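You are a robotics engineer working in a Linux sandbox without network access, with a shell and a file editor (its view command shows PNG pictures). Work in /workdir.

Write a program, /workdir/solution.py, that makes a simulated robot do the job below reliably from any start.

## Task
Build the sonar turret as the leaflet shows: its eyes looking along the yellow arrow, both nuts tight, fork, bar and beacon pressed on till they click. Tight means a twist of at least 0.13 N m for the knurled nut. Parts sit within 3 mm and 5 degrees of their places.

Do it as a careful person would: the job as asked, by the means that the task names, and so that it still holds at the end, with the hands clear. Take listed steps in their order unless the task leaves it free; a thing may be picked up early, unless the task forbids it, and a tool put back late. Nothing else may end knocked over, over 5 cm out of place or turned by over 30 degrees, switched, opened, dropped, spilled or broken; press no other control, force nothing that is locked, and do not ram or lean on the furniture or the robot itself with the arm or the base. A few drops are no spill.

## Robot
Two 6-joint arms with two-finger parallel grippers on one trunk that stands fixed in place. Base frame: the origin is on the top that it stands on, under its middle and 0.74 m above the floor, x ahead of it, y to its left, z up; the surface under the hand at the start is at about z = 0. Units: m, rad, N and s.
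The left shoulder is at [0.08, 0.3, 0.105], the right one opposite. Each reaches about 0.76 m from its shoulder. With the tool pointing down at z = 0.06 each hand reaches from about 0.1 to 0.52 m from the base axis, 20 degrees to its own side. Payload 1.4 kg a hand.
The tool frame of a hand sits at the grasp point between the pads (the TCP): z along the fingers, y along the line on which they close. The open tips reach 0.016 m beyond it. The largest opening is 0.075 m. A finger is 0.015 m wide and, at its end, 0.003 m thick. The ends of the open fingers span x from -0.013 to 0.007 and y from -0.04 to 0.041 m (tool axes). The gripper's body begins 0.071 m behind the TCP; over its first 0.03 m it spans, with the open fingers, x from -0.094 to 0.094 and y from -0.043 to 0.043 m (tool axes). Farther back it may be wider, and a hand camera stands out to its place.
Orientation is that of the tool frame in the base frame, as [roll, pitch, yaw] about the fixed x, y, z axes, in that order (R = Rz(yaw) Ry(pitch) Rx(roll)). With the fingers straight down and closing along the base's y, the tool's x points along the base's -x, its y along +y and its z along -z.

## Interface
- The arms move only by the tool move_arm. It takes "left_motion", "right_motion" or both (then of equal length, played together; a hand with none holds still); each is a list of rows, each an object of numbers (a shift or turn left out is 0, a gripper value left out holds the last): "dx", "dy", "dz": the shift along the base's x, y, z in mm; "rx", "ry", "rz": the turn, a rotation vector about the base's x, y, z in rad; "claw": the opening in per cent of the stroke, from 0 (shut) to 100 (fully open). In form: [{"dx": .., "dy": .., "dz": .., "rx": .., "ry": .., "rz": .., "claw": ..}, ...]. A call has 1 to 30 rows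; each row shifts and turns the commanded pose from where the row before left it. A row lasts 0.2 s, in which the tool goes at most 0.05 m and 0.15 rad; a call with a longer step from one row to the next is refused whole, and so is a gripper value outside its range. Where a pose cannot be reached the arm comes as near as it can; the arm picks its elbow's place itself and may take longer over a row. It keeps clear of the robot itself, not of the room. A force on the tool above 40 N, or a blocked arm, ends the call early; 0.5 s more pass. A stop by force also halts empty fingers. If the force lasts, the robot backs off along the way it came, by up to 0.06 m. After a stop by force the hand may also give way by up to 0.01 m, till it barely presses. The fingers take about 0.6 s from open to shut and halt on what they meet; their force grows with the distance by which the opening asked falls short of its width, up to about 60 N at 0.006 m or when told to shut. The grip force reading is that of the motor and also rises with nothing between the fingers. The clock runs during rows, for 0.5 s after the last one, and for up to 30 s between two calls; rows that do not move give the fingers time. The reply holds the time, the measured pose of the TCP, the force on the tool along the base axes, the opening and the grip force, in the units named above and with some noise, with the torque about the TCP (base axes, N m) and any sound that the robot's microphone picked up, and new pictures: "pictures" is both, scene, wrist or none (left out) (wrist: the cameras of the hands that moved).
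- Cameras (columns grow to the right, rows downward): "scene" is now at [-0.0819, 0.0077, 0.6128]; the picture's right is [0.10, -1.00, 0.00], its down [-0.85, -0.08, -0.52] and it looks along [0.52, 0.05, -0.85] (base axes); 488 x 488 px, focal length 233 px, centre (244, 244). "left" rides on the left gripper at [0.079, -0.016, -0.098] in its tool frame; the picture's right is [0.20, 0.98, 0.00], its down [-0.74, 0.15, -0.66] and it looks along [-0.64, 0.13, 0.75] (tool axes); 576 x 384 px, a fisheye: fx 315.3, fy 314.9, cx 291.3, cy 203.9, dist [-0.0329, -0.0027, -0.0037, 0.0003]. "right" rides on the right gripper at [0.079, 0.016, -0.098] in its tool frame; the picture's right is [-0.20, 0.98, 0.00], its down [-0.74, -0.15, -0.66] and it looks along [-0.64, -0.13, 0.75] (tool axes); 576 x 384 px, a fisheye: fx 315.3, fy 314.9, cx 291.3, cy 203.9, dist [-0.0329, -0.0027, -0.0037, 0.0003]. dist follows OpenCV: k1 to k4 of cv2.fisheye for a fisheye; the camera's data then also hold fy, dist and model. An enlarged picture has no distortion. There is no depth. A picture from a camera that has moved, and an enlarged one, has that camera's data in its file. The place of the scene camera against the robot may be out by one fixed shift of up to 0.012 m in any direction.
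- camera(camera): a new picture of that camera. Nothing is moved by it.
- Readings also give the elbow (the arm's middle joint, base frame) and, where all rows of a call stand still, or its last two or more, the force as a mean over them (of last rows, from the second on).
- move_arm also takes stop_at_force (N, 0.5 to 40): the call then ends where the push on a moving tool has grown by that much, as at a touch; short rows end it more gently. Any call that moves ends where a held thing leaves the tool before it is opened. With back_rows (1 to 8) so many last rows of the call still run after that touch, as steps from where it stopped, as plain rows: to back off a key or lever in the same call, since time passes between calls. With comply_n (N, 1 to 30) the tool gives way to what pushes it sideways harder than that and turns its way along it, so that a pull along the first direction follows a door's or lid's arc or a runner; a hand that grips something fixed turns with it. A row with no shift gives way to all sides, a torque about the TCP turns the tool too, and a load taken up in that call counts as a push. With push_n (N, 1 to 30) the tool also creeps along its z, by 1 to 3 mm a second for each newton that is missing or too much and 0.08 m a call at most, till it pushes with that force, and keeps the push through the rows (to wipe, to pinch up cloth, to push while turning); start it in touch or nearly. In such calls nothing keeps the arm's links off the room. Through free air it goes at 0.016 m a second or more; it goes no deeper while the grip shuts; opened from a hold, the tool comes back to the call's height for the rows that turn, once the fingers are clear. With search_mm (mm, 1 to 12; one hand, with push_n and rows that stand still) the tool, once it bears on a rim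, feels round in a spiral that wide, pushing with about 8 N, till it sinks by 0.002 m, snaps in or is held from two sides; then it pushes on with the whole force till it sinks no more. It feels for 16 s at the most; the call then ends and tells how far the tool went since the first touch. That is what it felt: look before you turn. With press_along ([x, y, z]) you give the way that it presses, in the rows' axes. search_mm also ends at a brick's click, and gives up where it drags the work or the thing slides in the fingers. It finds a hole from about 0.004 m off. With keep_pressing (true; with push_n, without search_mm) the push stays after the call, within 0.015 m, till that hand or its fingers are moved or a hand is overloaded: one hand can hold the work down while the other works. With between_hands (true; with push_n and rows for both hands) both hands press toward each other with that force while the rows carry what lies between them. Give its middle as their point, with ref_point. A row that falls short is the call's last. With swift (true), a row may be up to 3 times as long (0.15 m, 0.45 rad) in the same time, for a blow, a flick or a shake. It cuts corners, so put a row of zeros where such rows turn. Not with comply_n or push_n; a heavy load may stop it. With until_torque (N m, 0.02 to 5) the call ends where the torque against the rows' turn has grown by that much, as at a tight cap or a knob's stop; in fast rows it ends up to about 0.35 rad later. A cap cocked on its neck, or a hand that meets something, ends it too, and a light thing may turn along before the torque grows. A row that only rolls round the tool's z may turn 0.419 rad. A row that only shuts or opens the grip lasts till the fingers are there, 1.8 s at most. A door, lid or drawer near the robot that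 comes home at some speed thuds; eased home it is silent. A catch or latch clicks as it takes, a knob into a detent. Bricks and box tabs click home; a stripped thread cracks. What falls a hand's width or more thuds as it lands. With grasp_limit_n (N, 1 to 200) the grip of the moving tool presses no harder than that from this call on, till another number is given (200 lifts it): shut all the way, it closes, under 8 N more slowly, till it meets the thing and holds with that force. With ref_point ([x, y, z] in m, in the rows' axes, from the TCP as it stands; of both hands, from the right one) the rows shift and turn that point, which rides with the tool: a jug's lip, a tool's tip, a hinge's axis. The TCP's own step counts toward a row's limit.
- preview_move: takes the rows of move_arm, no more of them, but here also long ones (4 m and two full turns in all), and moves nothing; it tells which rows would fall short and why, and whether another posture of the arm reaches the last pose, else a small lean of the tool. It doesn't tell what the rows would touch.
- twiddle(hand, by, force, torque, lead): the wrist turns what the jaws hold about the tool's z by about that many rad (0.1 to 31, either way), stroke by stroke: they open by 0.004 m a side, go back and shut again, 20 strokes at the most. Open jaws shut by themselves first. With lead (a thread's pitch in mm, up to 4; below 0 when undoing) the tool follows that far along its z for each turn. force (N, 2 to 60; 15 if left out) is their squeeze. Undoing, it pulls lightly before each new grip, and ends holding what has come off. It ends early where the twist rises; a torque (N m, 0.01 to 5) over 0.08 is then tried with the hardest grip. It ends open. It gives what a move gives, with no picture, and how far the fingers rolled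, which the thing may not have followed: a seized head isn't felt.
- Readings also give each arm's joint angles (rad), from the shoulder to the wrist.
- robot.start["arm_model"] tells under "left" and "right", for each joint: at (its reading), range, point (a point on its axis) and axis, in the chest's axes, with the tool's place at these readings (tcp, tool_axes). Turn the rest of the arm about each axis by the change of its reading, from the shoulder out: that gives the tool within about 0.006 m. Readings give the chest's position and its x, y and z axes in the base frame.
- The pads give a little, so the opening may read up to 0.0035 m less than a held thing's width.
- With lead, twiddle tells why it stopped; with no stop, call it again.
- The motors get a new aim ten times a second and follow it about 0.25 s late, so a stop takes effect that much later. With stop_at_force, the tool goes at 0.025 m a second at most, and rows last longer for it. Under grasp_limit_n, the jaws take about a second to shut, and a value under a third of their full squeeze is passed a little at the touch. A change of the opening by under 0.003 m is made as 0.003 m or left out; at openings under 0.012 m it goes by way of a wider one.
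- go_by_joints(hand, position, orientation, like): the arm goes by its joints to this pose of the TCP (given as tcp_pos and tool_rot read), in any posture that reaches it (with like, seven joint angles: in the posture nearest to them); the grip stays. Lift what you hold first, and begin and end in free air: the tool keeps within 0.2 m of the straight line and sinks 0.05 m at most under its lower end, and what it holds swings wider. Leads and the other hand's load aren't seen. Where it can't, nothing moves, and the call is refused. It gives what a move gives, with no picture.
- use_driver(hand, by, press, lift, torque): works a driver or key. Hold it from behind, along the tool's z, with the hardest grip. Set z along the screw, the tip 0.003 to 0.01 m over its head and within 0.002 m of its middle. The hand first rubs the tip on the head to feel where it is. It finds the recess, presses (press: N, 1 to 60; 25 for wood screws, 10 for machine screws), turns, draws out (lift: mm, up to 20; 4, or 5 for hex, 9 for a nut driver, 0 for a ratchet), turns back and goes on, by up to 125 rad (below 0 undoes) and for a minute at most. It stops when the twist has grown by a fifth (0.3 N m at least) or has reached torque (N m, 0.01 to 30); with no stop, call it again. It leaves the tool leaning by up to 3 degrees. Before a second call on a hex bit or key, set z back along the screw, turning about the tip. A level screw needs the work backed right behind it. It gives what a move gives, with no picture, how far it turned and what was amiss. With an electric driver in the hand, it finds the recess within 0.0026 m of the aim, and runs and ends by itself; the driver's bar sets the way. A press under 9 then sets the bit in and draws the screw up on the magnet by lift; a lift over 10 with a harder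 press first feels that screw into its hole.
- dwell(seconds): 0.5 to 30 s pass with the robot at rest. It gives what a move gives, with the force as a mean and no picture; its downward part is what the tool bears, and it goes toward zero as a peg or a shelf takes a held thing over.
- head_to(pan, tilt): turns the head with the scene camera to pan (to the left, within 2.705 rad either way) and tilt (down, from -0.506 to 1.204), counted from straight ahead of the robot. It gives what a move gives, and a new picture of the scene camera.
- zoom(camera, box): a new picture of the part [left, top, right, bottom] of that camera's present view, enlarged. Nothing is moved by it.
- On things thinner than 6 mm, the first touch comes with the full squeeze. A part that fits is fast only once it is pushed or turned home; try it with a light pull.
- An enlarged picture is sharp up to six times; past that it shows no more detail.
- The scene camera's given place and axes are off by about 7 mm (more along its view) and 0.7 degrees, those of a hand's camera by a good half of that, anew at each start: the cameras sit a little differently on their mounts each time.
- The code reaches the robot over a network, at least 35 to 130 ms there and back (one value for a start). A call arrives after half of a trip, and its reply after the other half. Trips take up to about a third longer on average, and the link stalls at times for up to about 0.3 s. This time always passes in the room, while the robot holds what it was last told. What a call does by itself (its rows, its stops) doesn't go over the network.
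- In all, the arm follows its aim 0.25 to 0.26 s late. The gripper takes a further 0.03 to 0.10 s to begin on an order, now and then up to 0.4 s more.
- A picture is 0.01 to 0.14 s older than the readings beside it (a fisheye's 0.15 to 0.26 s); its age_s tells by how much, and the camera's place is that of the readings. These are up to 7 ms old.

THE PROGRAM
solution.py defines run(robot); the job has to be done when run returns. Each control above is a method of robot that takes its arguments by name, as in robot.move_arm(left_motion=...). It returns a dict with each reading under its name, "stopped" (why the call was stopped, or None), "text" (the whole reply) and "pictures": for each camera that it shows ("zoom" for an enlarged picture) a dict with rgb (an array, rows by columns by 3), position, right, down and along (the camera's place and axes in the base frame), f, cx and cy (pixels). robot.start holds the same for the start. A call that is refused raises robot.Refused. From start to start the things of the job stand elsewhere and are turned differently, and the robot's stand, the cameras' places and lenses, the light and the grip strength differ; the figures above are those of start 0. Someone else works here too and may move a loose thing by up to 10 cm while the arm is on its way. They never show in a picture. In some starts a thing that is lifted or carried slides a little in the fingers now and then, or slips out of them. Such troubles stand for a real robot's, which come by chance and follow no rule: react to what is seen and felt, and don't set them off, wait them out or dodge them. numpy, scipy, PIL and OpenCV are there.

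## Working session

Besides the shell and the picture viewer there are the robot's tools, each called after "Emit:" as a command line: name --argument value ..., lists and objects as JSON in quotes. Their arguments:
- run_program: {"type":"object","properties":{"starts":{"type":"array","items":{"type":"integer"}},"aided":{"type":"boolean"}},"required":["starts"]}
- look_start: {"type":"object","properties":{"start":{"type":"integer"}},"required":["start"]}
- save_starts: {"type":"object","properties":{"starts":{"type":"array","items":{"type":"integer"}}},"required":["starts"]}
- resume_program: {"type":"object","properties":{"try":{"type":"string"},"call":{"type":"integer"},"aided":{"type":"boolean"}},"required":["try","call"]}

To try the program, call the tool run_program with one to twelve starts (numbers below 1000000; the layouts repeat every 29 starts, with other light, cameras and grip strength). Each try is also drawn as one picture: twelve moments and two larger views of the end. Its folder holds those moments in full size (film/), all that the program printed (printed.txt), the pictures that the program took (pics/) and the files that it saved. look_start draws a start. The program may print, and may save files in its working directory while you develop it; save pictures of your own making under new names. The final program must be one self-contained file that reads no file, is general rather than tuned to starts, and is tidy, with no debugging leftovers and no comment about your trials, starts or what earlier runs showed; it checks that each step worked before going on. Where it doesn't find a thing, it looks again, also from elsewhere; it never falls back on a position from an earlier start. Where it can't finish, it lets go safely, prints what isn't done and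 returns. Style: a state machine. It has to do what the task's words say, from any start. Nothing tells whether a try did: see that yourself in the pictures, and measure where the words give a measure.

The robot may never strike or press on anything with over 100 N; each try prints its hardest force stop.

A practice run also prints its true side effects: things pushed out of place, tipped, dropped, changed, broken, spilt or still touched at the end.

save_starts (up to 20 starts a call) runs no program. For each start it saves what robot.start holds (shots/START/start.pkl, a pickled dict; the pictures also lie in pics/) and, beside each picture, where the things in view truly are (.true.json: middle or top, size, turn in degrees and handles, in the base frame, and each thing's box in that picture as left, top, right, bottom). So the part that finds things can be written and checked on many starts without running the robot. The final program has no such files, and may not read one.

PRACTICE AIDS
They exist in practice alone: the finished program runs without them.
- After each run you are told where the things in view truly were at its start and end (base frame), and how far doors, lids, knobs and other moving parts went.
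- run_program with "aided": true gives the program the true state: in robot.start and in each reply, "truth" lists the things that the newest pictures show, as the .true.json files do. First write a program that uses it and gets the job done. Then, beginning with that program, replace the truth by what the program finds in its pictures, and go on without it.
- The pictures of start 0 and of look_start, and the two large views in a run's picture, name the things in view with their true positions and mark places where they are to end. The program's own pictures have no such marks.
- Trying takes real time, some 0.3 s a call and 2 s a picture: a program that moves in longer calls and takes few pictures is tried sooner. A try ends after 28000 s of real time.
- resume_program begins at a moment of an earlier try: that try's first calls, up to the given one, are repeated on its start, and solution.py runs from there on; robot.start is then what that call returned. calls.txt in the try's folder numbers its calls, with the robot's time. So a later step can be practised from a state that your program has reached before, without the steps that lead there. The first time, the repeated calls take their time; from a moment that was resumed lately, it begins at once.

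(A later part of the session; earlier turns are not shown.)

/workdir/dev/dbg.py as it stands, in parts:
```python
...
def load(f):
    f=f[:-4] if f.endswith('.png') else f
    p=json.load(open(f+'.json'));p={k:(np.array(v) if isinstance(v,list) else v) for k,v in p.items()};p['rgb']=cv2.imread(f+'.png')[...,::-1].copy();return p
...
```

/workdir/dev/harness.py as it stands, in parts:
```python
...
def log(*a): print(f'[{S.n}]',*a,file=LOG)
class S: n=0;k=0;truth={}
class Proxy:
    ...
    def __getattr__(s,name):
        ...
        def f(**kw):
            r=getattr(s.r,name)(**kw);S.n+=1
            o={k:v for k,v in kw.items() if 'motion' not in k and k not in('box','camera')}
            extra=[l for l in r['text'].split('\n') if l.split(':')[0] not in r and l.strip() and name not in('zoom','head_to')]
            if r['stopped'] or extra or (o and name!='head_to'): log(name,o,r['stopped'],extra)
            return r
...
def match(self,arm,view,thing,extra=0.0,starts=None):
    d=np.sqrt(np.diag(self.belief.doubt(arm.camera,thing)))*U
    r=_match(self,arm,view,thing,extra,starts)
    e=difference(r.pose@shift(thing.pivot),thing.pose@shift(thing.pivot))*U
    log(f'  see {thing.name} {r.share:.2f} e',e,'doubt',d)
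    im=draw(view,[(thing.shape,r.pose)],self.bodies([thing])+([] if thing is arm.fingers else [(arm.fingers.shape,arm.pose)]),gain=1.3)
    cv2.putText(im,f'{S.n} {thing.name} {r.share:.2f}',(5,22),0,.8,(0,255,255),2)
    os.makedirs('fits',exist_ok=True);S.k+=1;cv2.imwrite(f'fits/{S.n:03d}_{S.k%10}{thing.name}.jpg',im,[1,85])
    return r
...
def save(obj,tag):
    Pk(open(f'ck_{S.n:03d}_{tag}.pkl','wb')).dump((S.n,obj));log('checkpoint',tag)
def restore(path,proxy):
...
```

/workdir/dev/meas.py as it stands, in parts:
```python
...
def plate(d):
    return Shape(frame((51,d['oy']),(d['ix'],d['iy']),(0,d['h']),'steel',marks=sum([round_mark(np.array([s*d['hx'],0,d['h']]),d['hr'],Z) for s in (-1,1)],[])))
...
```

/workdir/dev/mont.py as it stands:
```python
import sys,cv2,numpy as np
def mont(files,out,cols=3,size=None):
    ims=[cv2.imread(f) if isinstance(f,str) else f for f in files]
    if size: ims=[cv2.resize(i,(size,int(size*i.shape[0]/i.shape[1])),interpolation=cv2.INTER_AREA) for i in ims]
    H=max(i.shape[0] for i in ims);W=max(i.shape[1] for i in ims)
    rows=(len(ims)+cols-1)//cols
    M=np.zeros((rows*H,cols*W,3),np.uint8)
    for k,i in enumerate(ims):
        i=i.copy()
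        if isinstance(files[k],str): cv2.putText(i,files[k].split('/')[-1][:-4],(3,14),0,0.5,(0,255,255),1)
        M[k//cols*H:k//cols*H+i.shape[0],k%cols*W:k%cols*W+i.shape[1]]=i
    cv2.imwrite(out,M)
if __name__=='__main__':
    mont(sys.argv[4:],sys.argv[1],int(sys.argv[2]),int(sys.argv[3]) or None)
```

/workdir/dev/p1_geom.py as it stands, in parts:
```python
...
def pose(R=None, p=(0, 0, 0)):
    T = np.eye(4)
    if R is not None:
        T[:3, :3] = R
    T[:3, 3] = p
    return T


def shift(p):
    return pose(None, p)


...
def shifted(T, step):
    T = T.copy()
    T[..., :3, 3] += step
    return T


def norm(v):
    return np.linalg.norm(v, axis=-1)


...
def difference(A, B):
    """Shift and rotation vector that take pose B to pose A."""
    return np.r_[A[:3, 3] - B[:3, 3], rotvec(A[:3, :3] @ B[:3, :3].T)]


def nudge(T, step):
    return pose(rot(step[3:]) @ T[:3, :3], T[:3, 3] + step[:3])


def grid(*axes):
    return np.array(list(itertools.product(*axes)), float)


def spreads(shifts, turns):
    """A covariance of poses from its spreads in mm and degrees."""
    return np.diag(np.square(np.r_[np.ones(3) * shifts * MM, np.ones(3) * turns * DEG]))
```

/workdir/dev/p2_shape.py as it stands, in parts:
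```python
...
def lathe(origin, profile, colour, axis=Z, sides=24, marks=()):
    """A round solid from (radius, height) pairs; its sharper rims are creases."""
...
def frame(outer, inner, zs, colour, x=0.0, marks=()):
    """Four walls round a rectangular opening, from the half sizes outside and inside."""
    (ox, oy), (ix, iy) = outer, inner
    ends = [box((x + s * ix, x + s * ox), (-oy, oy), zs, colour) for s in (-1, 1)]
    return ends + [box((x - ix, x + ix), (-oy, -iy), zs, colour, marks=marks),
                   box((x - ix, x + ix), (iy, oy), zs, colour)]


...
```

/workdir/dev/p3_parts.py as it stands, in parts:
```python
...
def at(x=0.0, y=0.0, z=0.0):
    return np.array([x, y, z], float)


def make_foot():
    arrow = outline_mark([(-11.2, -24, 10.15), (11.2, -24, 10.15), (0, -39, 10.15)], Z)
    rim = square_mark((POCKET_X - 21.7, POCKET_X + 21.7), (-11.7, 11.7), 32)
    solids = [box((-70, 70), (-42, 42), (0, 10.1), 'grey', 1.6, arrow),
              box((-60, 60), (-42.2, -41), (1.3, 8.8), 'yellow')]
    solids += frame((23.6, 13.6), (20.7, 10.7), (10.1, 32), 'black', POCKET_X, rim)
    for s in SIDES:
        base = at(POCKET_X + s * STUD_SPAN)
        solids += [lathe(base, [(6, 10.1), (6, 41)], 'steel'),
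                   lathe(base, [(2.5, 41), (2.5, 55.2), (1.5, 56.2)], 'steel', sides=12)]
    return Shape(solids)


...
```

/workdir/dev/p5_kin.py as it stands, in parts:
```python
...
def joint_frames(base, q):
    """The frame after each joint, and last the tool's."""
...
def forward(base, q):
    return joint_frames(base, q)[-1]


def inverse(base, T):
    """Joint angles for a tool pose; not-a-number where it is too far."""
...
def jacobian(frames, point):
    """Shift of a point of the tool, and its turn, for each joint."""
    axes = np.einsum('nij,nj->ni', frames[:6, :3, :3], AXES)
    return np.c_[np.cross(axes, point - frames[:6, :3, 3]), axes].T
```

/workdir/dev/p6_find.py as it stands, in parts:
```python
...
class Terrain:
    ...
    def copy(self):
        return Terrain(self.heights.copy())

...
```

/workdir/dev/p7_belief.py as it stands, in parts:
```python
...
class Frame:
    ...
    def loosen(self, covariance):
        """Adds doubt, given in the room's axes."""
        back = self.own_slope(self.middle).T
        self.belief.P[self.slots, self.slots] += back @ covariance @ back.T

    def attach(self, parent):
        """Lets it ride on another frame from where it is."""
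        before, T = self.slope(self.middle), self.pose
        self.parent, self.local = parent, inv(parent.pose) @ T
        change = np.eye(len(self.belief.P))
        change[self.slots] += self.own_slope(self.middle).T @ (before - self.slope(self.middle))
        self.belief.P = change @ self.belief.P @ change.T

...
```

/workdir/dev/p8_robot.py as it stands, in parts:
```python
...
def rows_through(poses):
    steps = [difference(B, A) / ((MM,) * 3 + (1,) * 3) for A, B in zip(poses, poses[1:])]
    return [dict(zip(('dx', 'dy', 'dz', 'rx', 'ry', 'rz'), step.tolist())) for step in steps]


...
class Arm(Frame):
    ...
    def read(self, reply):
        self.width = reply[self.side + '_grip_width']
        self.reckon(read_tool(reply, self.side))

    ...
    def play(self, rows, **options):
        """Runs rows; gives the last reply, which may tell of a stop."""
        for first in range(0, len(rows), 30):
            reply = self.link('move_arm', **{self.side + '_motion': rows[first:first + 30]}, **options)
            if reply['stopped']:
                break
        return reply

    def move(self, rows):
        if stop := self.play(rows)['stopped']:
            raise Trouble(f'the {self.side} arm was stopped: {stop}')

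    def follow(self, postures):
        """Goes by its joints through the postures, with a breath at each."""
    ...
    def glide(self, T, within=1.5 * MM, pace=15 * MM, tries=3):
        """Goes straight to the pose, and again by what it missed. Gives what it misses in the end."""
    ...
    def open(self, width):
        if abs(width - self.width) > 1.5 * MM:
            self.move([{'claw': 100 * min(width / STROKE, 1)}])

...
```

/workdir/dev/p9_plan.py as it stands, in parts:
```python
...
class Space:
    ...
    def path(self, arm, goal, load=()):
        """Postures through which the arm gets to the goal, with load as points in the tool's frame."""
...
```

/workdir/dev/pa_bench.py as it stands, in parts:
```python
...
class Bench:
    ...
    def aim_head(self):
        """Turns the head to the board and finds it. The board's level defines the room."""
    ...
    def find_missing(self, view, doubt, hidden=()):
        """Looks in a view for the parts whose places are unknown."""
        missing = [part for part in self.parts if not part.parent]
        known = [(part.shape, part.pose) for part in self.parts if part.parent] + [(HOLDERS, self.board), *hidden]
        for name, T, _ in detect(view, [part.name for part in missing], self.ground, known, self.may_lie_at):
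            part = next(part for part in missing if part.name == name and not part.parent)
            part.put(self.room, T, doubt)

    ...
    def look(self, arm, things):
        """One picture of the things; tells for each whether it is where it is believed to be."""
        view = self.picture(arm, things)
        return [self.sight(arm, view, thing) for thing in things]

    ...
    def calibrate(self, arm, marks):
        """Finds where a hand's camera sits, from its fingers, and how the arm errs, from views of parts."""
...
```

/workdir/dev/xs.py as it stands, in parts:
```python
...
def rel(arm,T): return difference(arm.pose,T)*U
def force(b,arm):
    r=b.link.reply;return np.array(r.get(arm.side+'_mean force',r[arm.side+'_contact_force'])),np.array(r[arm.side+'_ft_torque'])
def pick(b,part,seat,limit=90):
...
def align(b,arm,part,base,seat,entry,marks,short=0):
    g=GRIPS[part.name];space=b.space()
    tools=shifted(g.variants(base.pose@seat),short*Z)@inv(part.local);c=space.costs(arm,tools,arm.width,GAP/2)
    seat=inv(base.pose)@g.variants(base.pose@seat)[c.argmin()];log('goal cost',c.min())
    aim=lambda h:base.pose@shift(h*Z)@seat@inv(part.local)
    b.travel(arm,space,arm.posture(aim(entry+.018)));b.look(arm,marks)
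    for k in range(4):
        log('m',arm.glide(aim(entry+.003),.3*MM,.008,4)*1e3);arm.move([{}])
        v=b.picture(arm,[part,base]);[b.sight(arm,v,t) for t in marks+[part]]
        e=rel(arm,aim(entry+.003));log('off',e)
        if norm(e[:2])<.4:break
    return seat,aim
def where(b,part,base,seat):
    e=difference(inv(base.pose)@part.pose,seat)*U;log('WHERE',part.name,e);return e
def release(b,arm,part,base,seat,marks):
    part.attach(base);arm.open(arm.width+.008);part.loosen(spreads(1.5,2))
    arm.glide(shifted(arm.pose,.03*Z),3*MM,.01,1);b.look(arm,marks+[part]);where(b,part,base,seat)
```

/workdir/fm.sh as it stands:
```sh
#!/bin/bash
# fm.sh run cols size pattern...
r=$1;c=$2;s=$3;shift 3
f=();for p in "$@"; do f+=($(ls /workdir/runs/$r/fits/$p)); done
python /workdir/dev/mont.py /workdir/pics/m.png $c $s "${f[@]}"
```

```bash
cd /workdir; head -24 runs/016_start0/log.txt | cut -c1-150; ./fm.sh 016_start0 4 380 '0[2-5]*servo.jpg' '05*foot.jpg' '068*servo.jpg' '07*plate.jpg' '08*plate.jpg' '097*plate.jpg'; ls runs/016_start0/fits
```

```text
[24] plan servo 0.27 left (np.int64(0), np.int64(0)) direct 0.22714191535989928 t 0.5
[27]   see servo 0.86 e [ 0.38  3.24 -5.36  0.65  0.07  0.61] doubt [4.99 3.63 3.03 3.08 3.13 3.36]
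[29] m 0.4437908126819534
[30]   see servo 0.84 e [ 0.07  1.01 -0.93  0.01 -0.07 -0.03] doubt [1.98 1.16 1.12 0.4  0.51 0.41]
[31] m 0.404512109648819
[32] move_arm {'grasp_limit_n': 35} None []
[32] width 19.5 20.0 31.6 [-0.12  0.55 -0.86  0.3   0.25 -0.05]
[34]   see servo 0.84 e [ 0.56 -0.75 -0.04 -0.04  0.2   0.22] doubt [0.82 0.97 0.93 1.77 1.62 1.35]
[34] goal cost 0.5960035932152535
[36]   see foot 0.90 e [ 1.2   0.01  1.34 -0.96 -0.26 -0.18] doubt [1.96 2.17 1.44 0.48 0.53 0.52]
[40] m 1.2277101869073284
[42]   see foot 0.83 e [ 1.14  0.7   0.21 -0.37 -0.21  0.06] doubt [1.38 1.42 0.89 0.33 0.35 0.35]
[42]   see servo 0.85 e [-0.03 -0.02 -0.02  0.22 -0.   -0.05] doubt [0.18 0.23 0.38 0.26 0.26 0.26]
[42] off [-0.03  0.88 -0.83  0.01  0.44 -0.16]
[46] m 1.256005584366894
[48]   see foot 0.87 e [ 0.33  0.09  0.47 -0.5  -0.   -0.  ] doubt [1.01 1.02 0.66 0.27 0.27 0.32]
[48]   see servo 0.85 e [-0.03  0.02 -0.03  0.11 -0.06 -0.09] doubt [0.14 0.18 0.3  0.2  0.2  0.2 ]
[48] off [0.65 1.81 0.54 0.22 0.05 0.05]
[52] m 0.5175050338192146
[54]   see foot 0.88 e [ 0.22  0.26  0.48 -0.32 -0.   -0.01] doubt [0.89 0.92 0.55 0.23 0.24 0.31]
[54]   see servo 0.84 e [-0.02  0.02 -0.01  0.12 -0.01 -0.06] doubt [0.11 0.15 0.25 0.16 0.16 0.16]
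[54] off [ 1.49  1.42 -0.01 -0.22 -0.15 -0.02]
[58] m 0.46046480828605596
[60]   see foot 0.87 e [ 0.12 -0.31  0.23 -0.26 -0.01 -0.08] doubt [0.7  0.73 0.5  0.19 0.2  0.29]
027_1servo.jpg
030_2servo.jpg
034_3servo.jpg
036_4foot.jpg
042_5foot.jpg
042_6servo.jpg
048_7foot.jpg
048_8servo.jpg
054_0servo.jpg
054_9foot.jpg
060_1foot.jpg
060_2servo.jpg
068_3foot.jpg
068_4servo.jpg
071_5plate.jpg
075_6plate.jpg
081_7plate.jpg
083_8foot.jpg
083_9servo.jpg
089_0foot.jpg
089_1servo.jpg
089_2plate.jpg
097_3foot.jpg
097_4servo.jpg
097_5plate.jpg
```

View /workdir/pics/m.png

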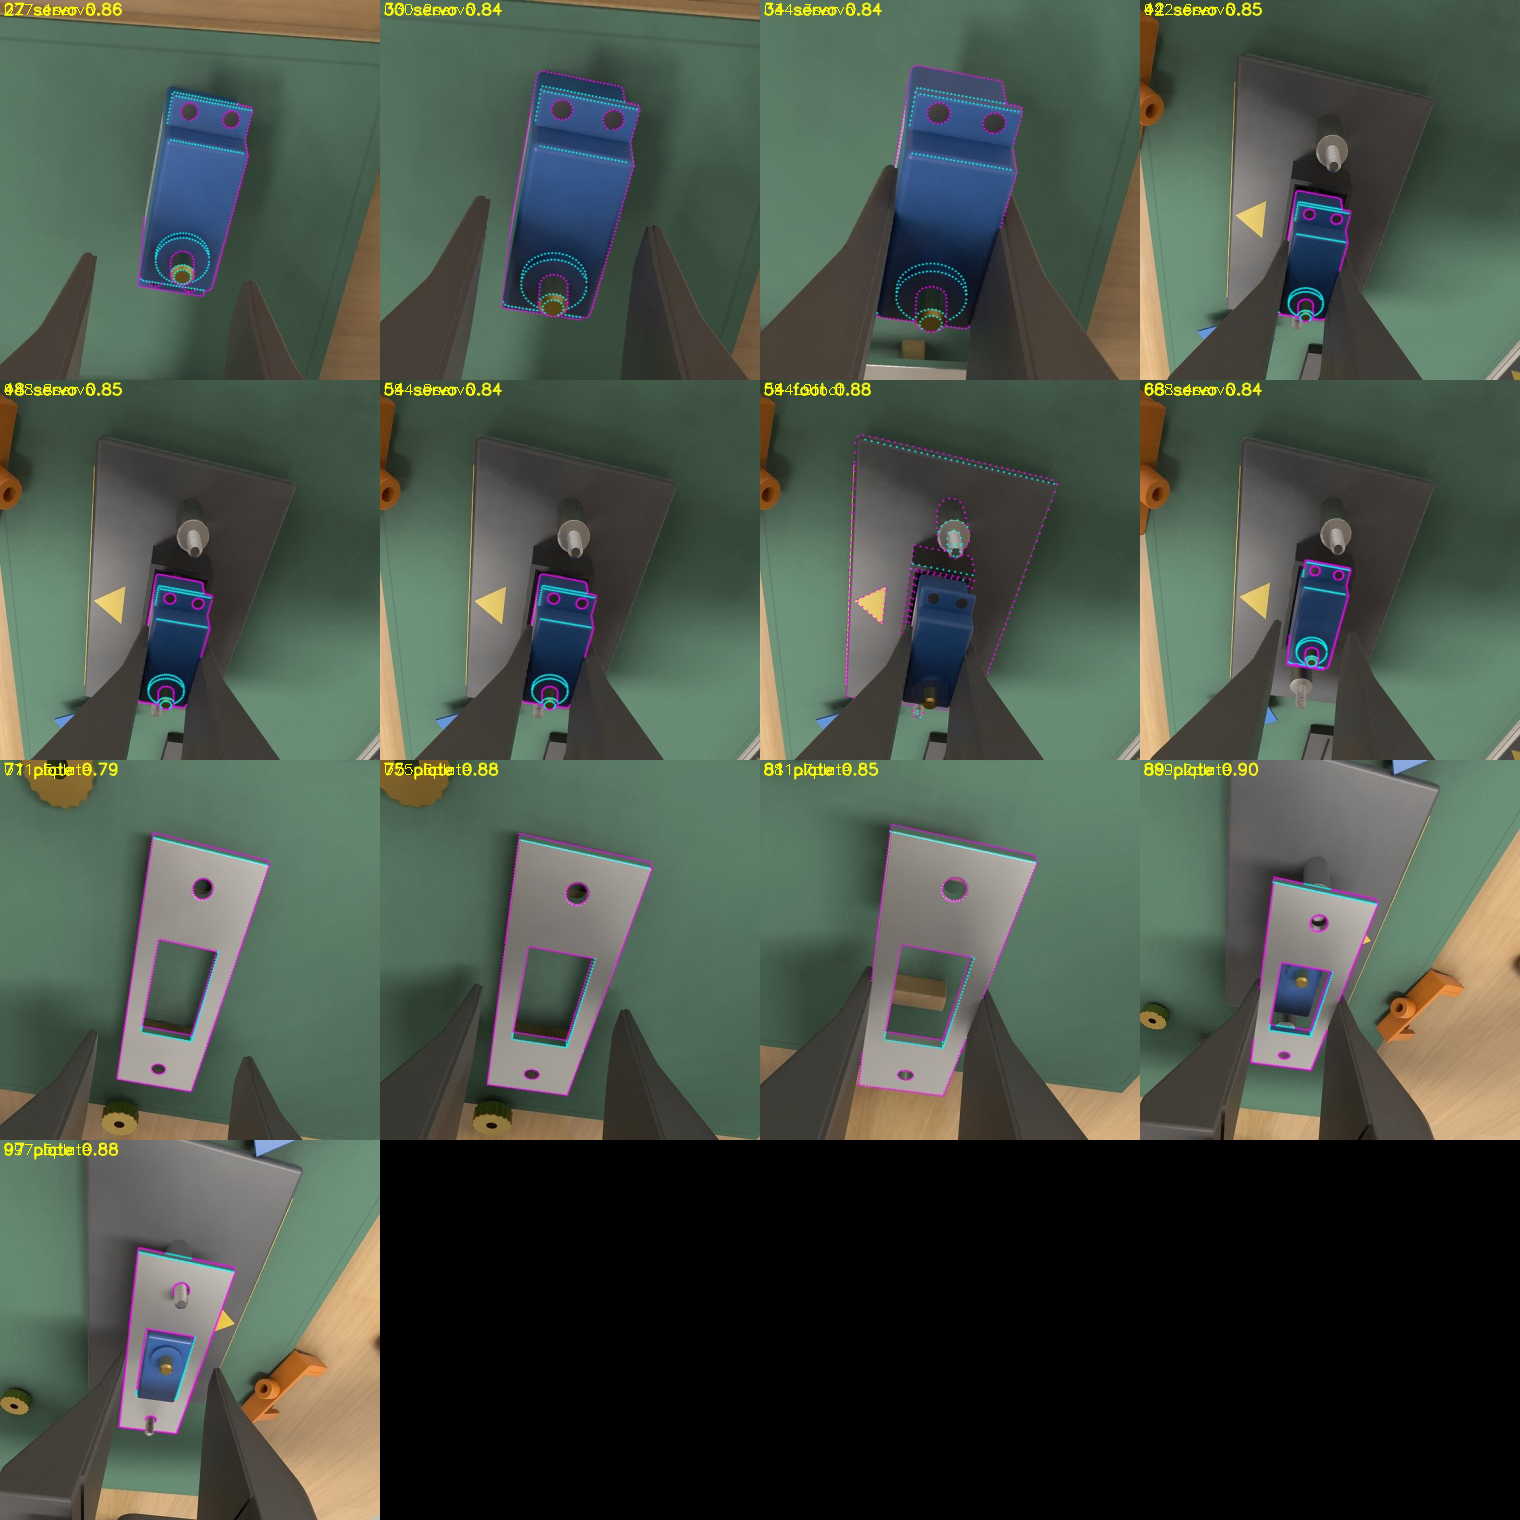

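```bash
cat > /workdir/solution.py <<'EOF'
import os;os.environ['OMP_NUM_THREADS']='1';os.environ['OPENBLAS_NUM_THREADS']='1'
import sys;sys.path.insert(0,'/workdir/dev')
from xs import *
def run(robot):
    b=restore('/workdir/runs/016_start0/ck_*plate.pkl',Proxy(robot));arm=b.left
    b.link('dwell',seconds=2);T0=arm.read_pose.copy();cmd=np.zeros(6);D=[]
    def go(d,still=1):
        nonlocal cmd
        d=np.r_[d,np.zeros(6-len(d))];cmd=cmd+d
        r=arm.play(rows_through([np.eye(4),nudge(np.eye(4),d/U)])+[{}]*still)
        D.append((r['clock'],cmd.copy(),difference(arm.read_pose,T0)*U,arm.q.copy(),inverse(arm.base,nudge(T0,cmd/U))))
    go([0,0,10]);go([0]);go([0]);go([0])
    for ax in range(3):
        e=np.eye(3)[ax]
        for s in (.5,.5,.5,.5,0,0,-.5,-.5,-.5,-.5,0,0,2,0,0,-2,0,0): go(e*s)
    pickle.dump(D,open('D.pkl','wb'))
EOF
```

```text
(no output)
```

Emit:
resume_program --try "016_start0" --call 97

```text
start 0: the program ran to its end; ended at 168 s after 59 calls; force stops 0; side effects: none; picture: runs/017_start0/film.png
truly, at the start (base frame, m): turret foot middle [0.309, 0.108, 0.041], turned -135.0 degrees; blue pan servo middle [0.407, 0.284, 0.034], turned -52.0 degrees; clamp plate middle [0.458, 0.186, 0.025], turned -135.0 degrees; sonar sensor middle [0.219, 0.067, 0.019], turned 166.0 degrees; knurled nut middle [0.53, 0.24, 0.017], turned 31.0 degrees; knurled nut middle [0.447, 0.11, 0.017], turned 5.0 degrees; sensor fork middle [0.277, 0.212, 0.016], turned -152.0 degrees; top bar middle [0.267, -0.132, 0.019], turned -144.0 degrees; red beacon middle [0.198, 0.228, 0.009], turned -177.0 degrees; turret parts board middle [0.341, 0.077, 0.013], turned -135.0 degrees; leaflet middle [0.504, -0.087, 0.133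], turned -135.0 degrees; teal club t-shirt middle [0.695, 0.439, 0.043], its own corners (two of the hem, then the upper outer ends) [[0.779, 0.532, 0.009], [0.692, 0.413, 0.002], [0.69, 0.582, 0.003], [0.797, 0.453, 0.001]], the middle of its top edge [0.583, 0.367, 0.011], 13% lying open
truly, at the end (base frame, m): turret foot middle [0.309, 0.108, 0.041], turned -135.0 degrees; blue pan servo middle [0.316, 0.116, 0.049], turned -135.0 degrees; clamp plate middle [0.316, 0.116, 0.057], turned -135.0 degrees; sonar sensor middle [0.219, 0.067, 0.019], turned 166.0 degrees; knurled nut middle [0.53, 0.24, 0.017], turned 31.0 degrees; knurled nut middle [0.447, 0.11, 0.017], turned 5.0 degrees; sensor fork middle [0.277, 0.212, 0.016], turned -152.0 degrees; top bar middle [0.267, -0.132, 0.019], turned -144.0 degrees; red beacon middle [0.198, 0.228, 0.009], turned -177.0 degrees; turret parts board middle [0.341, 0.077, 0.013], turned -135.0 degrees; leaflet middle [0.504, -0.087, 0.133], turned -135.0 degrees
```

```bash
cd /workdir; python - <<'EOF'
import pickle,numpy as np
np.set_printoptions(precision=1,suppress=True,linewidth=170,floatmode='fixed',sign=' ')
D=pickle.load(open('runs/017_start0/D.pkl','rb'))
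for t,c,m,q,qc in D: print(f'{t:.1f}',c[:3],(m-c)[:3],(q-qc)*1000)
EOF
```

```text
113.8 [  0.0   0.0  10.0] [ 1.0  0.2 -0.1] [ 2.5  1.0 -0.8 -2.4 -0.7  2.8]
114.7 [  0.0   0.0  10.0] [ 1.0  0.2 -0.1] [ 2.5  1.0 -0.8 -2.4 -0.7  2.8]
115.7 [  0.0   0.0  10.0] [ 1.1  0.2  0.0] [ 2.7  1.3 -1.5 -2.0 -0.7  2.9]
116.6 [  0.0   0.0  10.0] [ 1.1  0.2  0.0] [ 2.7  1.3 -1.5 -2.0 -0.7  2.9]
117.6 [  0.5   0.0  10.0] [ 1.3 -0.1  0.9] [ 2.1 -0.0 -3.7 -0.5 -0.3  1.6]
118.5 [  1.0   0.0  10.0] [ 0.8 -0.1  0.9] [ 1.3 -1.6 -1.9 -0.8 -0.3  0.8]
119.5 [  1.5   0.0  10.0] [ 1.0 -1.3  2.9] [-1.9 -3.4 -7.9  2.9  0.3 -0.9]
120.5 [  2.0   0.0  10.0] [ 0.8 -0.8  2.8] [-0.0 -3.7 -6.9  3.8 -1.3 -1.2]
121.4 [  2.0   0.0  10.0] [ 0.8 -0.8  2.8] [-0.0 -3.7 -6.9  3.8 -1.3 -1.2]
122.4 [  2.0   0.0  10.0] [ 0.9 -0.8  2.8] [ 0.1 -3.3 -7.3  3.9 -1.3 -1.0]
123.3 [  1.5   0.0  10.0] [ 1.4 -0.8  2.8] [ 1.0 -1.8 -9.2  4.1 -1.3 -0.2]
124.3 [  1.0   0.0  10.0] [ 1.9 -0.8  2.8] [  1.8  -0.2 -11.1   4.3  -1.3   0.7]
125.2 [  0.5   0.0  10.0] [ 2.3 -0.9  2.8] [  1.2   0.6 -12.3   4.1   0.6   0.1]
126.2 [  0.0   0.0  10.0] [ 2.9 -0.9  2.4] [  3.2   3.3 -13.8   3.2  -1.3   3.1]
127.2 [  0.0   0.0  10.0] [ 2.5 -1.2  2.4] [  1.7   2.8 -13.1   3.1  -1.3   2.6]
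128.1 [  0.0   0.0  10.0] [ 2.5 -1.2  2.4] [  1.7   2.8 -13.1   3.1  -1.3   2.6]
129.1 [  2.0   0.0  10.0] [ 1.1 -0.7  2.5] [ 0.7 -2.7 -6.8  2.6 -1.3  0.5]
130.0 [  2.0   0.0  10.0] [ 1.2 -0.7  2.5] [-0.1 -3.0 -6.7  2.2  0.6 -0.2]
131.0 [  2.0   0.0  10.0] [ 1.2 -0.7  2.5] [-0.1 -3.0 -6.7  2.2  0.6 -0.2]
132.0 [  0.0   0.0  10.0] [ 2.5 -1.3  2.5] [  1.4   2.9 -13.7   3.6  -1.3   2.3]
132.9 [  0.0   0.0  10.0] [ 2.5 -1.3  2.5] [  1.4   2.9 -13.7   3.6  -1.3   2.3]
133.9 [  0.0   0.0  10.0] [ 2.5 -1.3  2.5] [  1.4   2.9 -13.7   3.6  -1.3   2.3]
134.8 [  0.0   0.5  10.0] [ 2.4 -1.0  2.6] [  1.7   3.6 -14.9   6.1  -0.7   1.4]
135.8 [  0.0   1.0  10.0] [ 1.7 -1.1  2.1] [ -0.5   3.3 -12.6   6.1   1.0  -2.1]
136.8 [  0.0   1.5  10.0] [ 1.7 -1.6  2.1] [ -1.8   4.4 -13.9   6.5   1.0  -3.4]
137.7 [  0.0   2.0  10.0] [ 1.7 -2.1  2.1] [ -3.1   5.4 -15.2   6.9   1.0  -4.7]
138.7 [  0.0   2.0  10.0] [ 1.7 -2.1  2.1] [ -3.1   5.4 -15.2   6.9   1.0  -4.7]
139.6 [  0.0   2.0  10.0] [ 1.7 -2.1  2.1] [ -3.1   5.4 -15.2   6.9   1.0  -4.7]
140.6 [  0.0   1.5  10.0] [ 1.6 -1.6  2.0] [ -1.9   4.1 -13.2   6.1   1.0  -3.6]
141.5 [  0.0   1.0  10.0] [ 1.6 -1.0  2.0] [ -0.4   2.8 -11.6   5.6   1.0  -2.0]
142.5 [  0.0   0.5  10.0] [ 1.3 -0.9  2.1] [ -0.7   1.7 -10.7   5.6   1.0  -0.3]
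143.4 [  0.0   0.0  10.0] [ 1.4 -0.4  2.1] [ 0.8  1.0 -9.8  5.2  0.9  1.2]
144.4 [  0.0   0.0  10.0] [ 1.4 -0.4  2.1] [ 0.8  1.0 -9.8  5.2  0.9  1.2]
145.4 [  0.0   0.0  10.0] [ 1.4 -0.4  2.1] [ 0.8  1.0 -9.8  5.2  0.9  1.2]
146.3 [  0.0   2.0  10.0] [ 1.8 -2.2  2.1] [ -2.9   4.2 -13.7   4.7   0.4  -4.3]
147.3 [  0.0   2.0  10.0] [ 1.9 -2.2  2.0] [ -2.7   4.6 -13.8   4.4   0.4  -4.1]
148.2 [  0.0   2.0  10.0] [ 1.9 -2.1  2.0] [ -2.4   4.3 -13.5   4.3   0.4  -3.8]
149.2 [  0.0   0.0  10.0] [ 1.3 -0.8  2.2] [-0.0 -0.4 -8.6  3.8  0.3 -1.4]
150.2 [  0.0   0.0  10.0] [ 1.3 -0.8  2.2] [-0.0 -0.4 -8.6  3.8  0.3 -1.4]
151.1 [  0.0   0.0  10.0] [ 1.3 -0.8  2.2] [-0.0 -0.4 -8.6  3.8  0.3 -1.4]
152.1 [  0.0   0.0  10.5] [ 1.4 -0.7  2.2] [ 0.4 -0.3 -8.7  3.8  0.3 -1.0]
153.0 [  0.0   0.0  11.0] [ 1.4 -0.5  1.7] [ 1.3  0.7 -7.8  3.0 -0.3 -0.2]
154.0 [  0.0   0.0  11.5] [ 1.4 -0.5  1.3] [ 1.3  0.9 -6.5  1.5 -0.3 -0.2]
154.9 [  0.0   0.0  12.0] [ 1.8 -0.6  1.8] [ 1.8  1.3 -9.0  2.4 -0.7  1.4]
155.9 [  0.0   0.0  12.0] [ 1.8 -0.6  1.9] [ 1.8  1.3 -9.3  2.8 -0.7  1.4]
156.9 [  0.0   0.0  12.0] [ 1.8 -0.6  1.9] [ 1.8  1.3 -9.3  2.8 -0.7  1.4]
157.8 [  0.0   0.0  11.5] [ 1.9 -0.6  2.4] [  2.0   1.4 -11.4   4.8  -0.7   1.6]
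158.8 [  0.0   0.0  11.0] [ 2.0 -0.5  2.7] [  2.4   1.3 -12.5   5.9  -0.7   2.0]
159.7 [  0.0   0.0  10.5] [ 1.8 -0.8  3.2] [  1.3   1.1 -14.2   8.0  -0.6   0.9]
160.7 [  0.0   0.0  10.0] [ 2.0 -1.1  3.4] [  0.2  -0.1 -13.8   6.4   0.6   0.1]
161.6 [  0.0   0.0  10.0] [ 2.0 -1.1  3.4] [  0.2  -0.1 -13.8   6.4   0.6   0.1]
162.6 [  0.0   0.0  10.0] [ 2.0 -1.1  3.4] [  0.2  -0.1 -13.8   6.4   0.6   0.1]
163.6 [  0.0   0.0  12.0] [ 1.4 -0.4  2.3] [  1.3   1.2 -10.7   6.3  -0.0   0.7]
164.5 [  0.0   0.0  12.0] [ 1.3 -0.6  2.3] [  0.6   1.3 -10.9   6.3  -0.0   1.0]
165.4 [  0.0   0.0  12.0] [ 1.3 -0.6  2.3] [  0.6   1.3 -10.9   6.3  -0.0   1.0]
166.4 [  0.0   0.0  10.0] [ 2.3 -1.1  4.2] [  0.7   0.5 -17.7   9.6   0.6   0.6]
167.4 [  0.0   0.0  10.0] [ 2.3 -1.1  4.2] [  0.7   0.5 -17.7   9.6   0.6   0.6]
168.3 [  0.0   0.0  10.0] [ 2.3 -1.1  4.2] [  0.7   0.5 -17.7   9.6   0.6   0.6]
```

```bash
cat > /workdir/solution.py <<'EOF'
import os;os.environ['OMP_NUM_THREADS']='1';os.environ['OPENBLAS_NUM_THREADS']='1'
import sys;sys.path.insert(0,'/workdir/dev')
from xs import *
def run(robot):
    b=restore('/workdir/runs/016_start0/ck_*plate.pkl',Proxy(robot));arm=b.left
    arm.move([{'dz':10},{}]);T0=arm.read_pose.copy();C=T0.copy();D=[];B=arm.base
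    def go(poses,tag):
        nonlocal C
        r=arm.play(rows_through([C]+poses)+[{}]);C=poses[-1]
        D.append((tag,difference(C,T0)*U,difference(arm.read_pose,C)*U,arm.q-inverse(B,C)))
    for mode in 'ABCD':
        for d in ((0,0),(0,0),(.5,0),(1,0),(1,.5),(1,1),(0,0)):
            T=shifted(T0,at(*d)*MM);q=inverse(B,T);up=inverse(B,shifted(T,.012*Z))-q
            if mode=='A': back=up;n=4
            if mode in'BC': back=np.where(up>0,1,-1)*np.maximum(abs(up),[.015,.02,.03,.02,.02,.03]);n=3 if mode=='B' else 8
            if mode=='D':
                a=np.array([.012,.014,.022,.015,.012,.02])*np.where(up>0,1,-1)
                go([forward(B,q+a*k) for k in(1,1,-.8,-.8,.6,.6,-.45,-.45,.35,.35,-.25,-.25,0)],mode);continue
            go([forward(B,q+back)]*3+[forward(B,q+back*(1-k/n)) for k in range(1,n+1)],mode)
    pickle.dump(D,open('D.pkl','wb'))
EOF
```

```text
(no output)
```

Emit:
resume_program --try "016_start0" --call 97

```text
start 0: the program ran to its end; ended at 184 s after 29 calls; force stops 0; side effects: none; picture: runs/018_start0/film.png
truly, at the start (base frame, m): turret foot middle [0.309, 0.108, 0.041], turned -135.0 degrees; blue pan servo middle [0.407, 0.284, 0.034], turned -52.0 degrees; clamp plate middle [0.458, 0.186, 0.025], turned -135.0 degrees; sonar sensor middle [0.219, 0.067, 0.019], turned 166.0 degrees; knurled nut middle [0.53, 0.24, 0.017], turned 31.0 degrees; knurled nut middle [0.447, 0.11, 0.017], turned 5.0 degrees; sensor fork middle [0.277, 0.212, 0.016], turned -152.0 degrees; top bar middle [0.267, -0.132, 0.019], turned -144.0 degrees; red beacon middle [0.198, 0.228, 0.009], turned -177.0 degrees; turret parts board middle [0.341, 0.077, 0.013], turned -135.0 degrees; leaflet middle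 [0.504, -0.087, 0.133], turned -135.0 degrees; teal club t-shirt middle [0.695, 0.439, 0.043], its own corners (two of the hem, then the upper outer ends) [[0.779, 0.532, 0.009], [0.692, 0.413, 0.002], [0.69, 0.582, 0.003], [0.797, 0.453, 0.001]], the middle of its top edge [0.583, 0.367, 0.011], 13% lying open
truly, at the end (base frame, m): turret foot middle [0.309, 0.108, 0.041], turned -135.0 degrees; blue pan servo middle [0.316, 0.116, 0.049], turned -135.0 degrees; clamp plate middle [0.316, 0.116, 0.057], turned -135.0 degrees; sonar sensor middle [0.219, 0.067, 0.019], turned 166.0 degrees; knurled nut middle [0.53, 0.24, 0.017], turned 31.0 degrees; knurled nut middle [0.447, 0.11, 0.017], turned 5.0 degrees; sensor fork middle [0.277, 0.212, 0.016], turned -152.0 degrees; top bar middle [0.267, -0.132, 0.019], turned -144.0 degrees; red beacon middle [0.198, 0.228, 0.009], turned -177.0 degrees; turret parts board middle [0.341, 0.077, 0.013], turned -135.0 degrees; leaflet middle [0.504, -0.087, 0.133], turned -135.0 degrees
```

```bash
cd /workdir; python - <<'EOF'
import pickle,numpy as np
np.set_printoptions(precision=1,suppress=True,linewidth=170,floatmode='fixed',sign=' ')
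D=pickle.load(open('runs/018_start0/D.pkl','rb'))
for t,c,m,q in D: print(t,c[:2],m[:3],q*1000)
EOF
```

```text
A [-0.0  0.0] [ 1.1 -0.5  3.5] [ 0.7 -4.0 -9.4  6.3 -0.3 -0.4]
A [-0.0  0.0] [ 0.7 -1.0  4.0] [ -1.2  -4.4 -10.9   8.4  -0.3  -2.4]
A [ 0.5  0.0] [ 0.4 -1.2  4.8] [ -2.2  -5.3 -13.1  11.6  -0.3  -3.4]
A [ 1.0  0.0] [ 1.1 -1.2  5.1] [ -1.1  -6.1 -13.4   9.2  -0.3  -0.9]
A [ 1.0  0.5] [ 0.7 -1.3  4.6] [ -1.5  -3.8 -14.0  11.2  -1.2  -2.7]
A [ 1.0  1.0] [ 0.6 -1.6  4.8] [ -3.5  -4.1 -14.6  11.7   0.7  -4.6]
A [-0.0  0.0] [ 0.8 -1.4  4.5] [ -1.6  -3.2 -14.3  11.0  -1.2  -2.8]
B [-0.0  0.0] [ 1.5 -1.9  4.3] [ -0.5  -6.1 -10.1   3.2  -3.4  -3.8]
B [-0.0  0.0] [ 0.9 -2.7  4.9] [ -5.3  -3.5 -15.8   9.8  -0.2  -7.1]
B [ 0.5  0.0] [ 0.7 -3.0  4.6] [ -7.0  -5.7 -12.1   6.3   1.2 -10.6]
B [ 1.0  0.0] [ 0.4 -1.1  3.7] [-2.5 -5.2 -8.8  6.8  0.7 -2.6]
B [ 1.0  0.5] [ 1.6 -1.3  4.9] [ -0.8  -8.4 -10.0   4.2   0.4  -4.0]
B [ 1.0  1.0] [ 1.1 -1.7  4.4] [-3.0 -7.2 -9.5  4.6  1.1 -6.5]
B [-0.0  0.0] [ 1.5 -1.0  4.1] [-0.5 -7.3 -8.2  3.1  1.1 -4.0]
C [-0.0  0.0] [ 2.5 -2.2  4.4] [  0.8  -4.9 -11.9   0.5  -4.4  -0.1]
C [-0.0  0.0] [ 1.3 -1.9  3.9] [ -4.5  -4.7 -10.6   4.8   3.7  -8.2]
C [ 0.5  0.0] [ 1.5 -0.8  3.8] [ -1.8  -3.8 -11.3   7.1   4.5  -5.8]
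C [ 1.0  0.0] [ 2.1 -1.8  4.0] [ -2.6  -4.2 -11.6   3.1   3.0  -6.0]
C [ 1.0  0.5] [ 1.5 -1.7  4.1] [-1.5 -9.5 -5.5 -0.4 -0.1 -9.6]
C [ 1.0  1.0] [ 2.1 -1.5  3.5] [ -2.6  -2.5 -11.8   4.8   5.0 -11.5]
C [-0.0  0.0] [ 1.8 -1.5  3.9] [ -0.5  -3.0 -12.3   5.9  -0.2  -7.3]
D [-0.0  0.0] [ 1.1  0.3  1.3] [ 0.6 -1.2 -4.2  2.5  4.2 -4.1]
D [-0.0  0.0] [ 1.5 -0.3  0.8] [-1.9  4.4 -9.2  5.4  7.4 -7.1]
D [ 0.5  0.0] [ 1.0  0.8  1.9] [ 0.2 -3.7 -3.8  3.6  7.0 -3.5]
D [ 1.0  0.0] [ 2.1  0.1  2.5] [ -0.2   0.6 -11.5   6.8   8.0  -4.9]
D [ 1.0  0.5] [ 1.2  0.6  2.1] [ -0.7   0.8 -10.0   8.9   8.3  -2.9]
D [ 1.0  1.0] [ 1.2  0.2  2.4] [ 0.5 -1.3 -8.5  6.9  4.2 -4.2]
D [-0.0  0.0] [ 1.7  1.0  2.4] [  1.0   0.1 -10.5   9.0   8.9  -4.1]
```

```bash
cd /workdir/dev
python - <<'EOF'
s=open('p3_parts.py').read()
s=s.replace("    solids += frame((23.6","    solids += [lathe(at(x, y), [(4, -3), (4, 0)], 'black', sides=8) for x, y in grid((-58, 58), (-30, 30))]\n    solids += frame((23.6")
open('p3_parts.py','w').write(s)
s=open('xs.py').read()
s=s.replace("""    for k in range(4):
        log('m',arm.glide(aim(entry+.003),.3*MM,.008,4)*1e3);arm.move([{}])""","""    for k in range(2):
        log('m',arm.glide(aim(entry+.003),.8*MM,.008,2)*1e3)""").replace("norm(e[:2])<.4","norm(e[:2])<.7")
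s+='''
def seek(b,arm,aim,entry,push=10,mm=3):
    arm.glide(aim(entry-.0005),.3*MM,.004,1);log('touch',rel(arm,aim(0)),*force(b,arm))
    t=b.link.reply['clock'];down=-aim(1)[:3,3]+aim(0)[:3,3]
    r=arm.play([{}]*3,push_n=push,search_mm=mm,press_along=down.tolist());log('seek',round(r['clock']-t,1),rel(arm,aim(0)),*force(b,arm))
    return r
'''
open('xs.py','w').write(s)
s=open('harness.py').read()
s=s.replace("o={k:v for k,v in kw.items() if 'motion' not in k and k not in('box','camera')}","o={k:v for k,v in kw.items() if 'motion' not in k and k not in('box','camera','press_along','grasp_limit_n')}")
s=s.replace("    cv2.putText(im,f'{S.n} {thing.name} {r.share:.2f}',(5,22),0,.8,(0,255,255),2)","    cv2.putText(im,f'{r.share:.2f}',(500,26),0,.9,(0,255,255),2)")
open('harness.py','w').write(s)
EOF
cat > /workdir/solution.py <<'EOF'
import os;os.environ['OMP_NUM_THREADS']='1';os.environ['OPENBLAS_NUM_THREADS']='1'
import sys;sys.path.insert(0,'/workdir/dev')
from xs import *
def run(robot):
    b=Bench(Proxy(robot))
    b.left.follow([np.array([0,-.3,-.1,1.4,0,0]),PARKED['left']]);b.right.follow([PARKED['right']])
    v=b.aim_head();b.find_missing(v,spreads(1.5,3))
    b.calibrate(b.left,[b.parts[0]])
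    foot,servo,plate,n1,n2,fork,sensor,bar,beacon=b.parts
    for part,seat,entry,marks in((servo,shift(at(-10,0,12.3)*MM),.0197,[foot]),(plate,shift(at(-10,0,41)*MM),.0152,[foot,servo])):
        plan,arm=pick(b,part,foot.pose@seat,25)
        seat,aim=align(b,arm,part,foot,seat,entry,marks)
        seek(b,arm,aim,entry)
        release(b,arm,part,foot,seat,marks);save(b,part.name)
    seat=shift(at(30.1,0,45)*MM);entry=.0112
    plan,arm=pick(b,n2,foot.pose@seat,3)
    seat,aim=align(b,arm,n2,foot,seat,entry,[foot,plate]);save((b,seat),'nutaligned')
    r=seek(b,arm,aim,entry,6);print(r['text']);b.look(arm,[foot,n2]);where(b,n2,foot,seat);save((b,seat),'nuton')
    for k in range(2):
        t=b.link.reply['clock'];r=b.link('twiddle',hand='left',by=25,force=15,torque=.2,lead=.8);log(r['clock']-t,rel(arm,aim(0)),arm.width)
        n2.attach(foot);n2.loosen(spreads((1,1,4),2));b.look(arm,[foot,n2]);where(b,n2,foot,seat)
    print(r['text'])
EOF
```

```text
(no output)
```

Emit:
run_program --starts '[0]'

```text
start 0: the program crashed; ended at 160 s after 96 calls; force stops 0; side effects: st nut is still touched; picture: runs/019_start0/film.png
truly, at the start (base frame, m): turret foot middle [0.309, 0.108, 0.041], turned -135.0 degrees; blue pan servo middle [0.407, 0.284, 0.034], turned -52.0 degrees; clamp plate middle [0.458, 0.186, 0.025], turned -135.0 degrees; sonar sensor middle [0.219, 0.067, 0.019], turned 166.0 degrees; knurled nut middle [0.53, 0.24, 0.017], turned 31.0 degrees; knurled nut middle [0.447, 0.11, 0.017], turned 5.0 degrees; sensor fork middle [0.277, 0.212, 0.016], turned -152.0 degrees; top bar middle [0.267, -0.132, 0.019], turned -144.0 degrees; red beacon middle [0.198, 0.228, 0.009], turned -177.0 degrees; turret parts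 board middle [0.341, 0.077, 0.013], turned -135.0 degrees; leaflet middle [0.504, -0.087, 0.133], turned -135.0 degrees; teal club t-shirt middle [0.695, 0.439, 0.043], its own corners (two of the hem, then the upper outer ends) [[0.779, 0.532, 0.009], [0.692, 0.413, 0.002], [0.69, 0.582, 0.003], [0.797, 0.453, 0.001]], the middle of its top edge [0.583, 0.367, 0.011], 13% lying open
truly, at the end (base frame, m): turret foot middle [0.309, 0.108, 0.041], turned -135.0 degrees; blue pan servo middle [0.317, 0.115, 0.049], turned -135.0 degrees; clamp plate middle [0.317, 0.115, 0.057], turned -135.0 degrees; sonar sensor middle [0.219, 0.066, 0.019], turned 166.0 degrees; knurled nut middle [0.291, 0.085, 0.076], turned 7.0 degrees; knurled nut middle [0.447, 0.11, 0.017], turned 5.0 degrees; sensor fork middle [0.277, 0.212, 0.016], turned -152.0 degrees; top bar middle [0.267, -0.132, 0.019], turned -144.0 degrees; red beacon middle [0.198, 0.228, 0.009], turned -177.0 degrees; turret parts board middle [0.341, 0.076, 0.013], turned -135.0 degrees; leaflet middle [0.504, -0.087, 0.133], turned -135.0 degrees
clock: 159.7
left_tcp_pos: [0.2907, 0.0859, 0.0912]
left_tool_rot: [3.114, 0.435, 2.222]
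left_contact_force: [-0.5, -0.7, 7.1]
left_mean force: [0.24, -0.35, 7.61]
left_ft_torque: [-0.1, 0.01, 0.09]
left_grip_width: 0.0188
left_grip_force: 27.4
left_joint angles: [0.747, -0.059, 0.0, 2.032, 0.735, 1.525, -0.157]
left_elbow: [0.063, 0.297, 0.3692]
right_tcp_pos: [0.1787, -0.3016, 0.1565]
right_tool_rot: [-3.134, 0.621, -3.14]
right_contact_force: [0.1, 0.2, -0.6]
right_mean force: [0.09, 0.05, 0.0]
right_ft_torque: [-0.04, -0.01, 0.0]
right_grip_width: 0.0749
right_grip_force: 0.0
right_joint angles: [-0.009, -0.998, 0.0, 2.269, 1.25, 1.573, -0.007]
right_elbow: [-0.142, -0.298, 0.2479]
left joints allow a turn about the tool's z of: [1.92, -2.269]
the left tool went since the first touch: [0.0, 0.0003, -0.001]
chest position: [-0.0, 0.0001, 0.105]
chest axes: [[1.0, 0.0, 0.0001], [0.0, 1.0, 0.0], [-0.0001, 0.0, 1.0]]
head pan, tilt: [0.162, 0.998]
Traceback (most recent call last):
  File "solution.py", line 20, in run
    t=b.link.reply['clock'];r=b.link('twiddle',hand='left',by=25,force=15,torque=.2,lead=.8);log(r['clock']-t,rel(arm,aim(0)),arm.width)
      ~~~~~~~~~~~~^^^^^^^^^
KeyError: 'clock'
```

```bash
cd /workdir; grep -v " see " runs/019_start0/log.txt | cut -c1-330; tail -14 runs/019_start0/log.txt | grep see
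```

```text
[24] plan servo 0.27 left (np.int64(0), np.int64(0)) direct 0.227942923830281 t 0.3
[29] m 0.5416848940945994
[33] m 1.0410260747355846
[34] width 19.5 20.0 32.1 [ 0.14  0.13 -1.21 -0.21  0.08  0.07]
[36] goal cost 0.7206140659323131
[40] m 1.0918914697832887
[41] off [ 0.55  1.19 -3.03 -1.07  1.49  0.08]
[43] m 0.689119157654549
[44] off [ 1.28  1.83 -0.72  0.1   0.26 -0.04]
[45] touch [-0.15 -1.67 21.35 -0.1  -0.31 -0.11] [ 1.3  0.  -0.1] [-0.05  0.04 -0.03]
[46] move_arm {'push_n': 10, 'search_mm': 3} None []
[46] seek 17.7 [ 0.11 -1.17 12.5   1.41 -2.35 -0.32] [-1.63  0.72  9.1 ] [0.19 0.02 0.04]
[49] WHERE servo [-5.88 -1.64  8.12 -0.68  5.09  0.21]
[49] checkpoint servo
[49] plan plate 0.15 left (np.int64(1), np.int64(47)) direct 0.08874156750939477 t 0.2
[54] m 0.9076401705520839
[58] m 1.0196225793479814
[59] width 35.0 35.6 29.8 [ 0.47 -0.44 -0.49  0.16  0.45  0.01]
[61] goal cost 0.0875528332163912
[65] m 2.463697279785637
[66] off [-1.08  0.77  1.93  0.44 -0.29  0.05]
[68] m 2.6781101057279346
[69] off [-0.94  0.7   1.9   0.36 -0.24  0.09]
[70] touch [ 0.6  -0.56 13.24 -0.1   0.29 -0.1 ] [-1.8  1.1  2.9] [ 0.08 -0.08  0.02]
[71] move_arm {'push_n': 10, 'search_mm': 3} None []
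[71] seek 17.2 [ 0.73 -0.51 11.82 -1.41  1.89 -0.82] [-1.18  1.32  9.69] [0.23 0.   0.12]
[74] WHERE plate [-0.36  0.91  0.63 -0.43 -0.02  0.21]
[74] checkpoint plate
[74] plan nut 4.82 left (np.int64(2), np.int64(46)) direct inf t 1.9
[80] m 0.4894025990737312
[82] m 0.45461136207948855
[83] width 18.8 19.5 27.9 [ 0.15  0.16 -0.11 -0.3   0.25 -0.31]
[85] goal cost 0.353324741405636
[89] m 1.4282793452970455
[90] off [-0.39  1.1  -1.52  0.39  0.45 -0.51]
[92] m 1.861861113465616
[93] off [ 0.85 -0.05 -0.22 -0.   -0.03  0.03]
[93] checkpoint nutaligned
[94] touch [ 0.31 -1.07 12.49  0.06  0.05 -0.03] [ 2.4 -1.4  1.6] [ 0.06  0.08 -0.01]
[95] move_arm {'push_n': 6, 'search_mm': 3} None []
[95] seek 17.4 [-0.01  0.91 10.45 -5.92 -4.99 -1.24] [ 0.24 -0.35  7.61] [-0.1   0.01  0.09]
[96] WHERE nut [-0.5   2.7  11.98  8.19 -0.6  -1.38]
[96] checkpoint nuton
[93]   see foot 0.84 e [ 0.05 -0.31  0.66  0.06  0.05  0.04] doubt [0.74 0.69 0.6  0.2  0.2  0.27]
[93]   see plate 0.92 e [ 0.1  -0.1  -0.1   0.08 -0.04  0.07] doubt [0.28 0.19 0.34 0.24 0.25 0.26]
[93]   see nut 0.86 e [ 0.52 -0.41 -0.53  0.33  0.37  0.09] doubt [0.33 0.26 0.33 0.44 0.46 1.42]
[95] seek 17.4 [-0.01  0.91 10.45 -5.92 -4.99 -1.24] [ 0.24 -0.35  7.61] [-0.1   0.01  0.09]
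[96]   see foot 0.83 e [-0.94  1.56 -1.12  0.45  0.38  0.06] doubt [1.61 1.56 1.25 0.34 0.36 0.38]
[96]   see nut 0.46 e [ 0.12 -0.1   0.04  0.09  0.06 -0.01] doubt [0.33 0.27 0.26 0.43 0.47 1.41]
```

```bash
cat > /workdir/solution.py <<'EOF'
import os;os.environ['OMP_NUM_THREADS']='1';os.environ['OPENBLAS_NUM_THREADS']='1'
import sys;sys.path.insert(0,'/workdir/dev')
from xs import *
def run(robot):
    b=restore('/workdir/runs/016_start0/ck_*plate.pkl',Proxy(robot));arm=b.left
    arm.move([{'dz':20},{}]);C=arm.read_pose.copy();q0=arm.q.copy();c=q0.copy();D=[];B=arm.base
    def go(dq):
        nonlocal C,c
        c=c+dq;N=forward(B,c);r=arm.play(rows_through([C,N]));C=N
        J=jacobian(joint_frames(B,arm.q),arm.read_pose[:3,3])
        D.append((c-q0,arm.q-q0,J.T@np.r_[r['left_contact_force'],r['left_ft_torque']]))
    for m,st,n in((np.ones(6),.0015,16),(np.array([0,0,0,1,1,0]),.001,20),(np.array([1,1,0,0,0,0]),.001,20)):
        for s,k in((1,n),(-1,2*n),(1,n)):
            for _ in range(k):go(s*st*m)
    pickle.dump(D,open('D.pkl','wb'))
EOF
```

```text
(no output)
```

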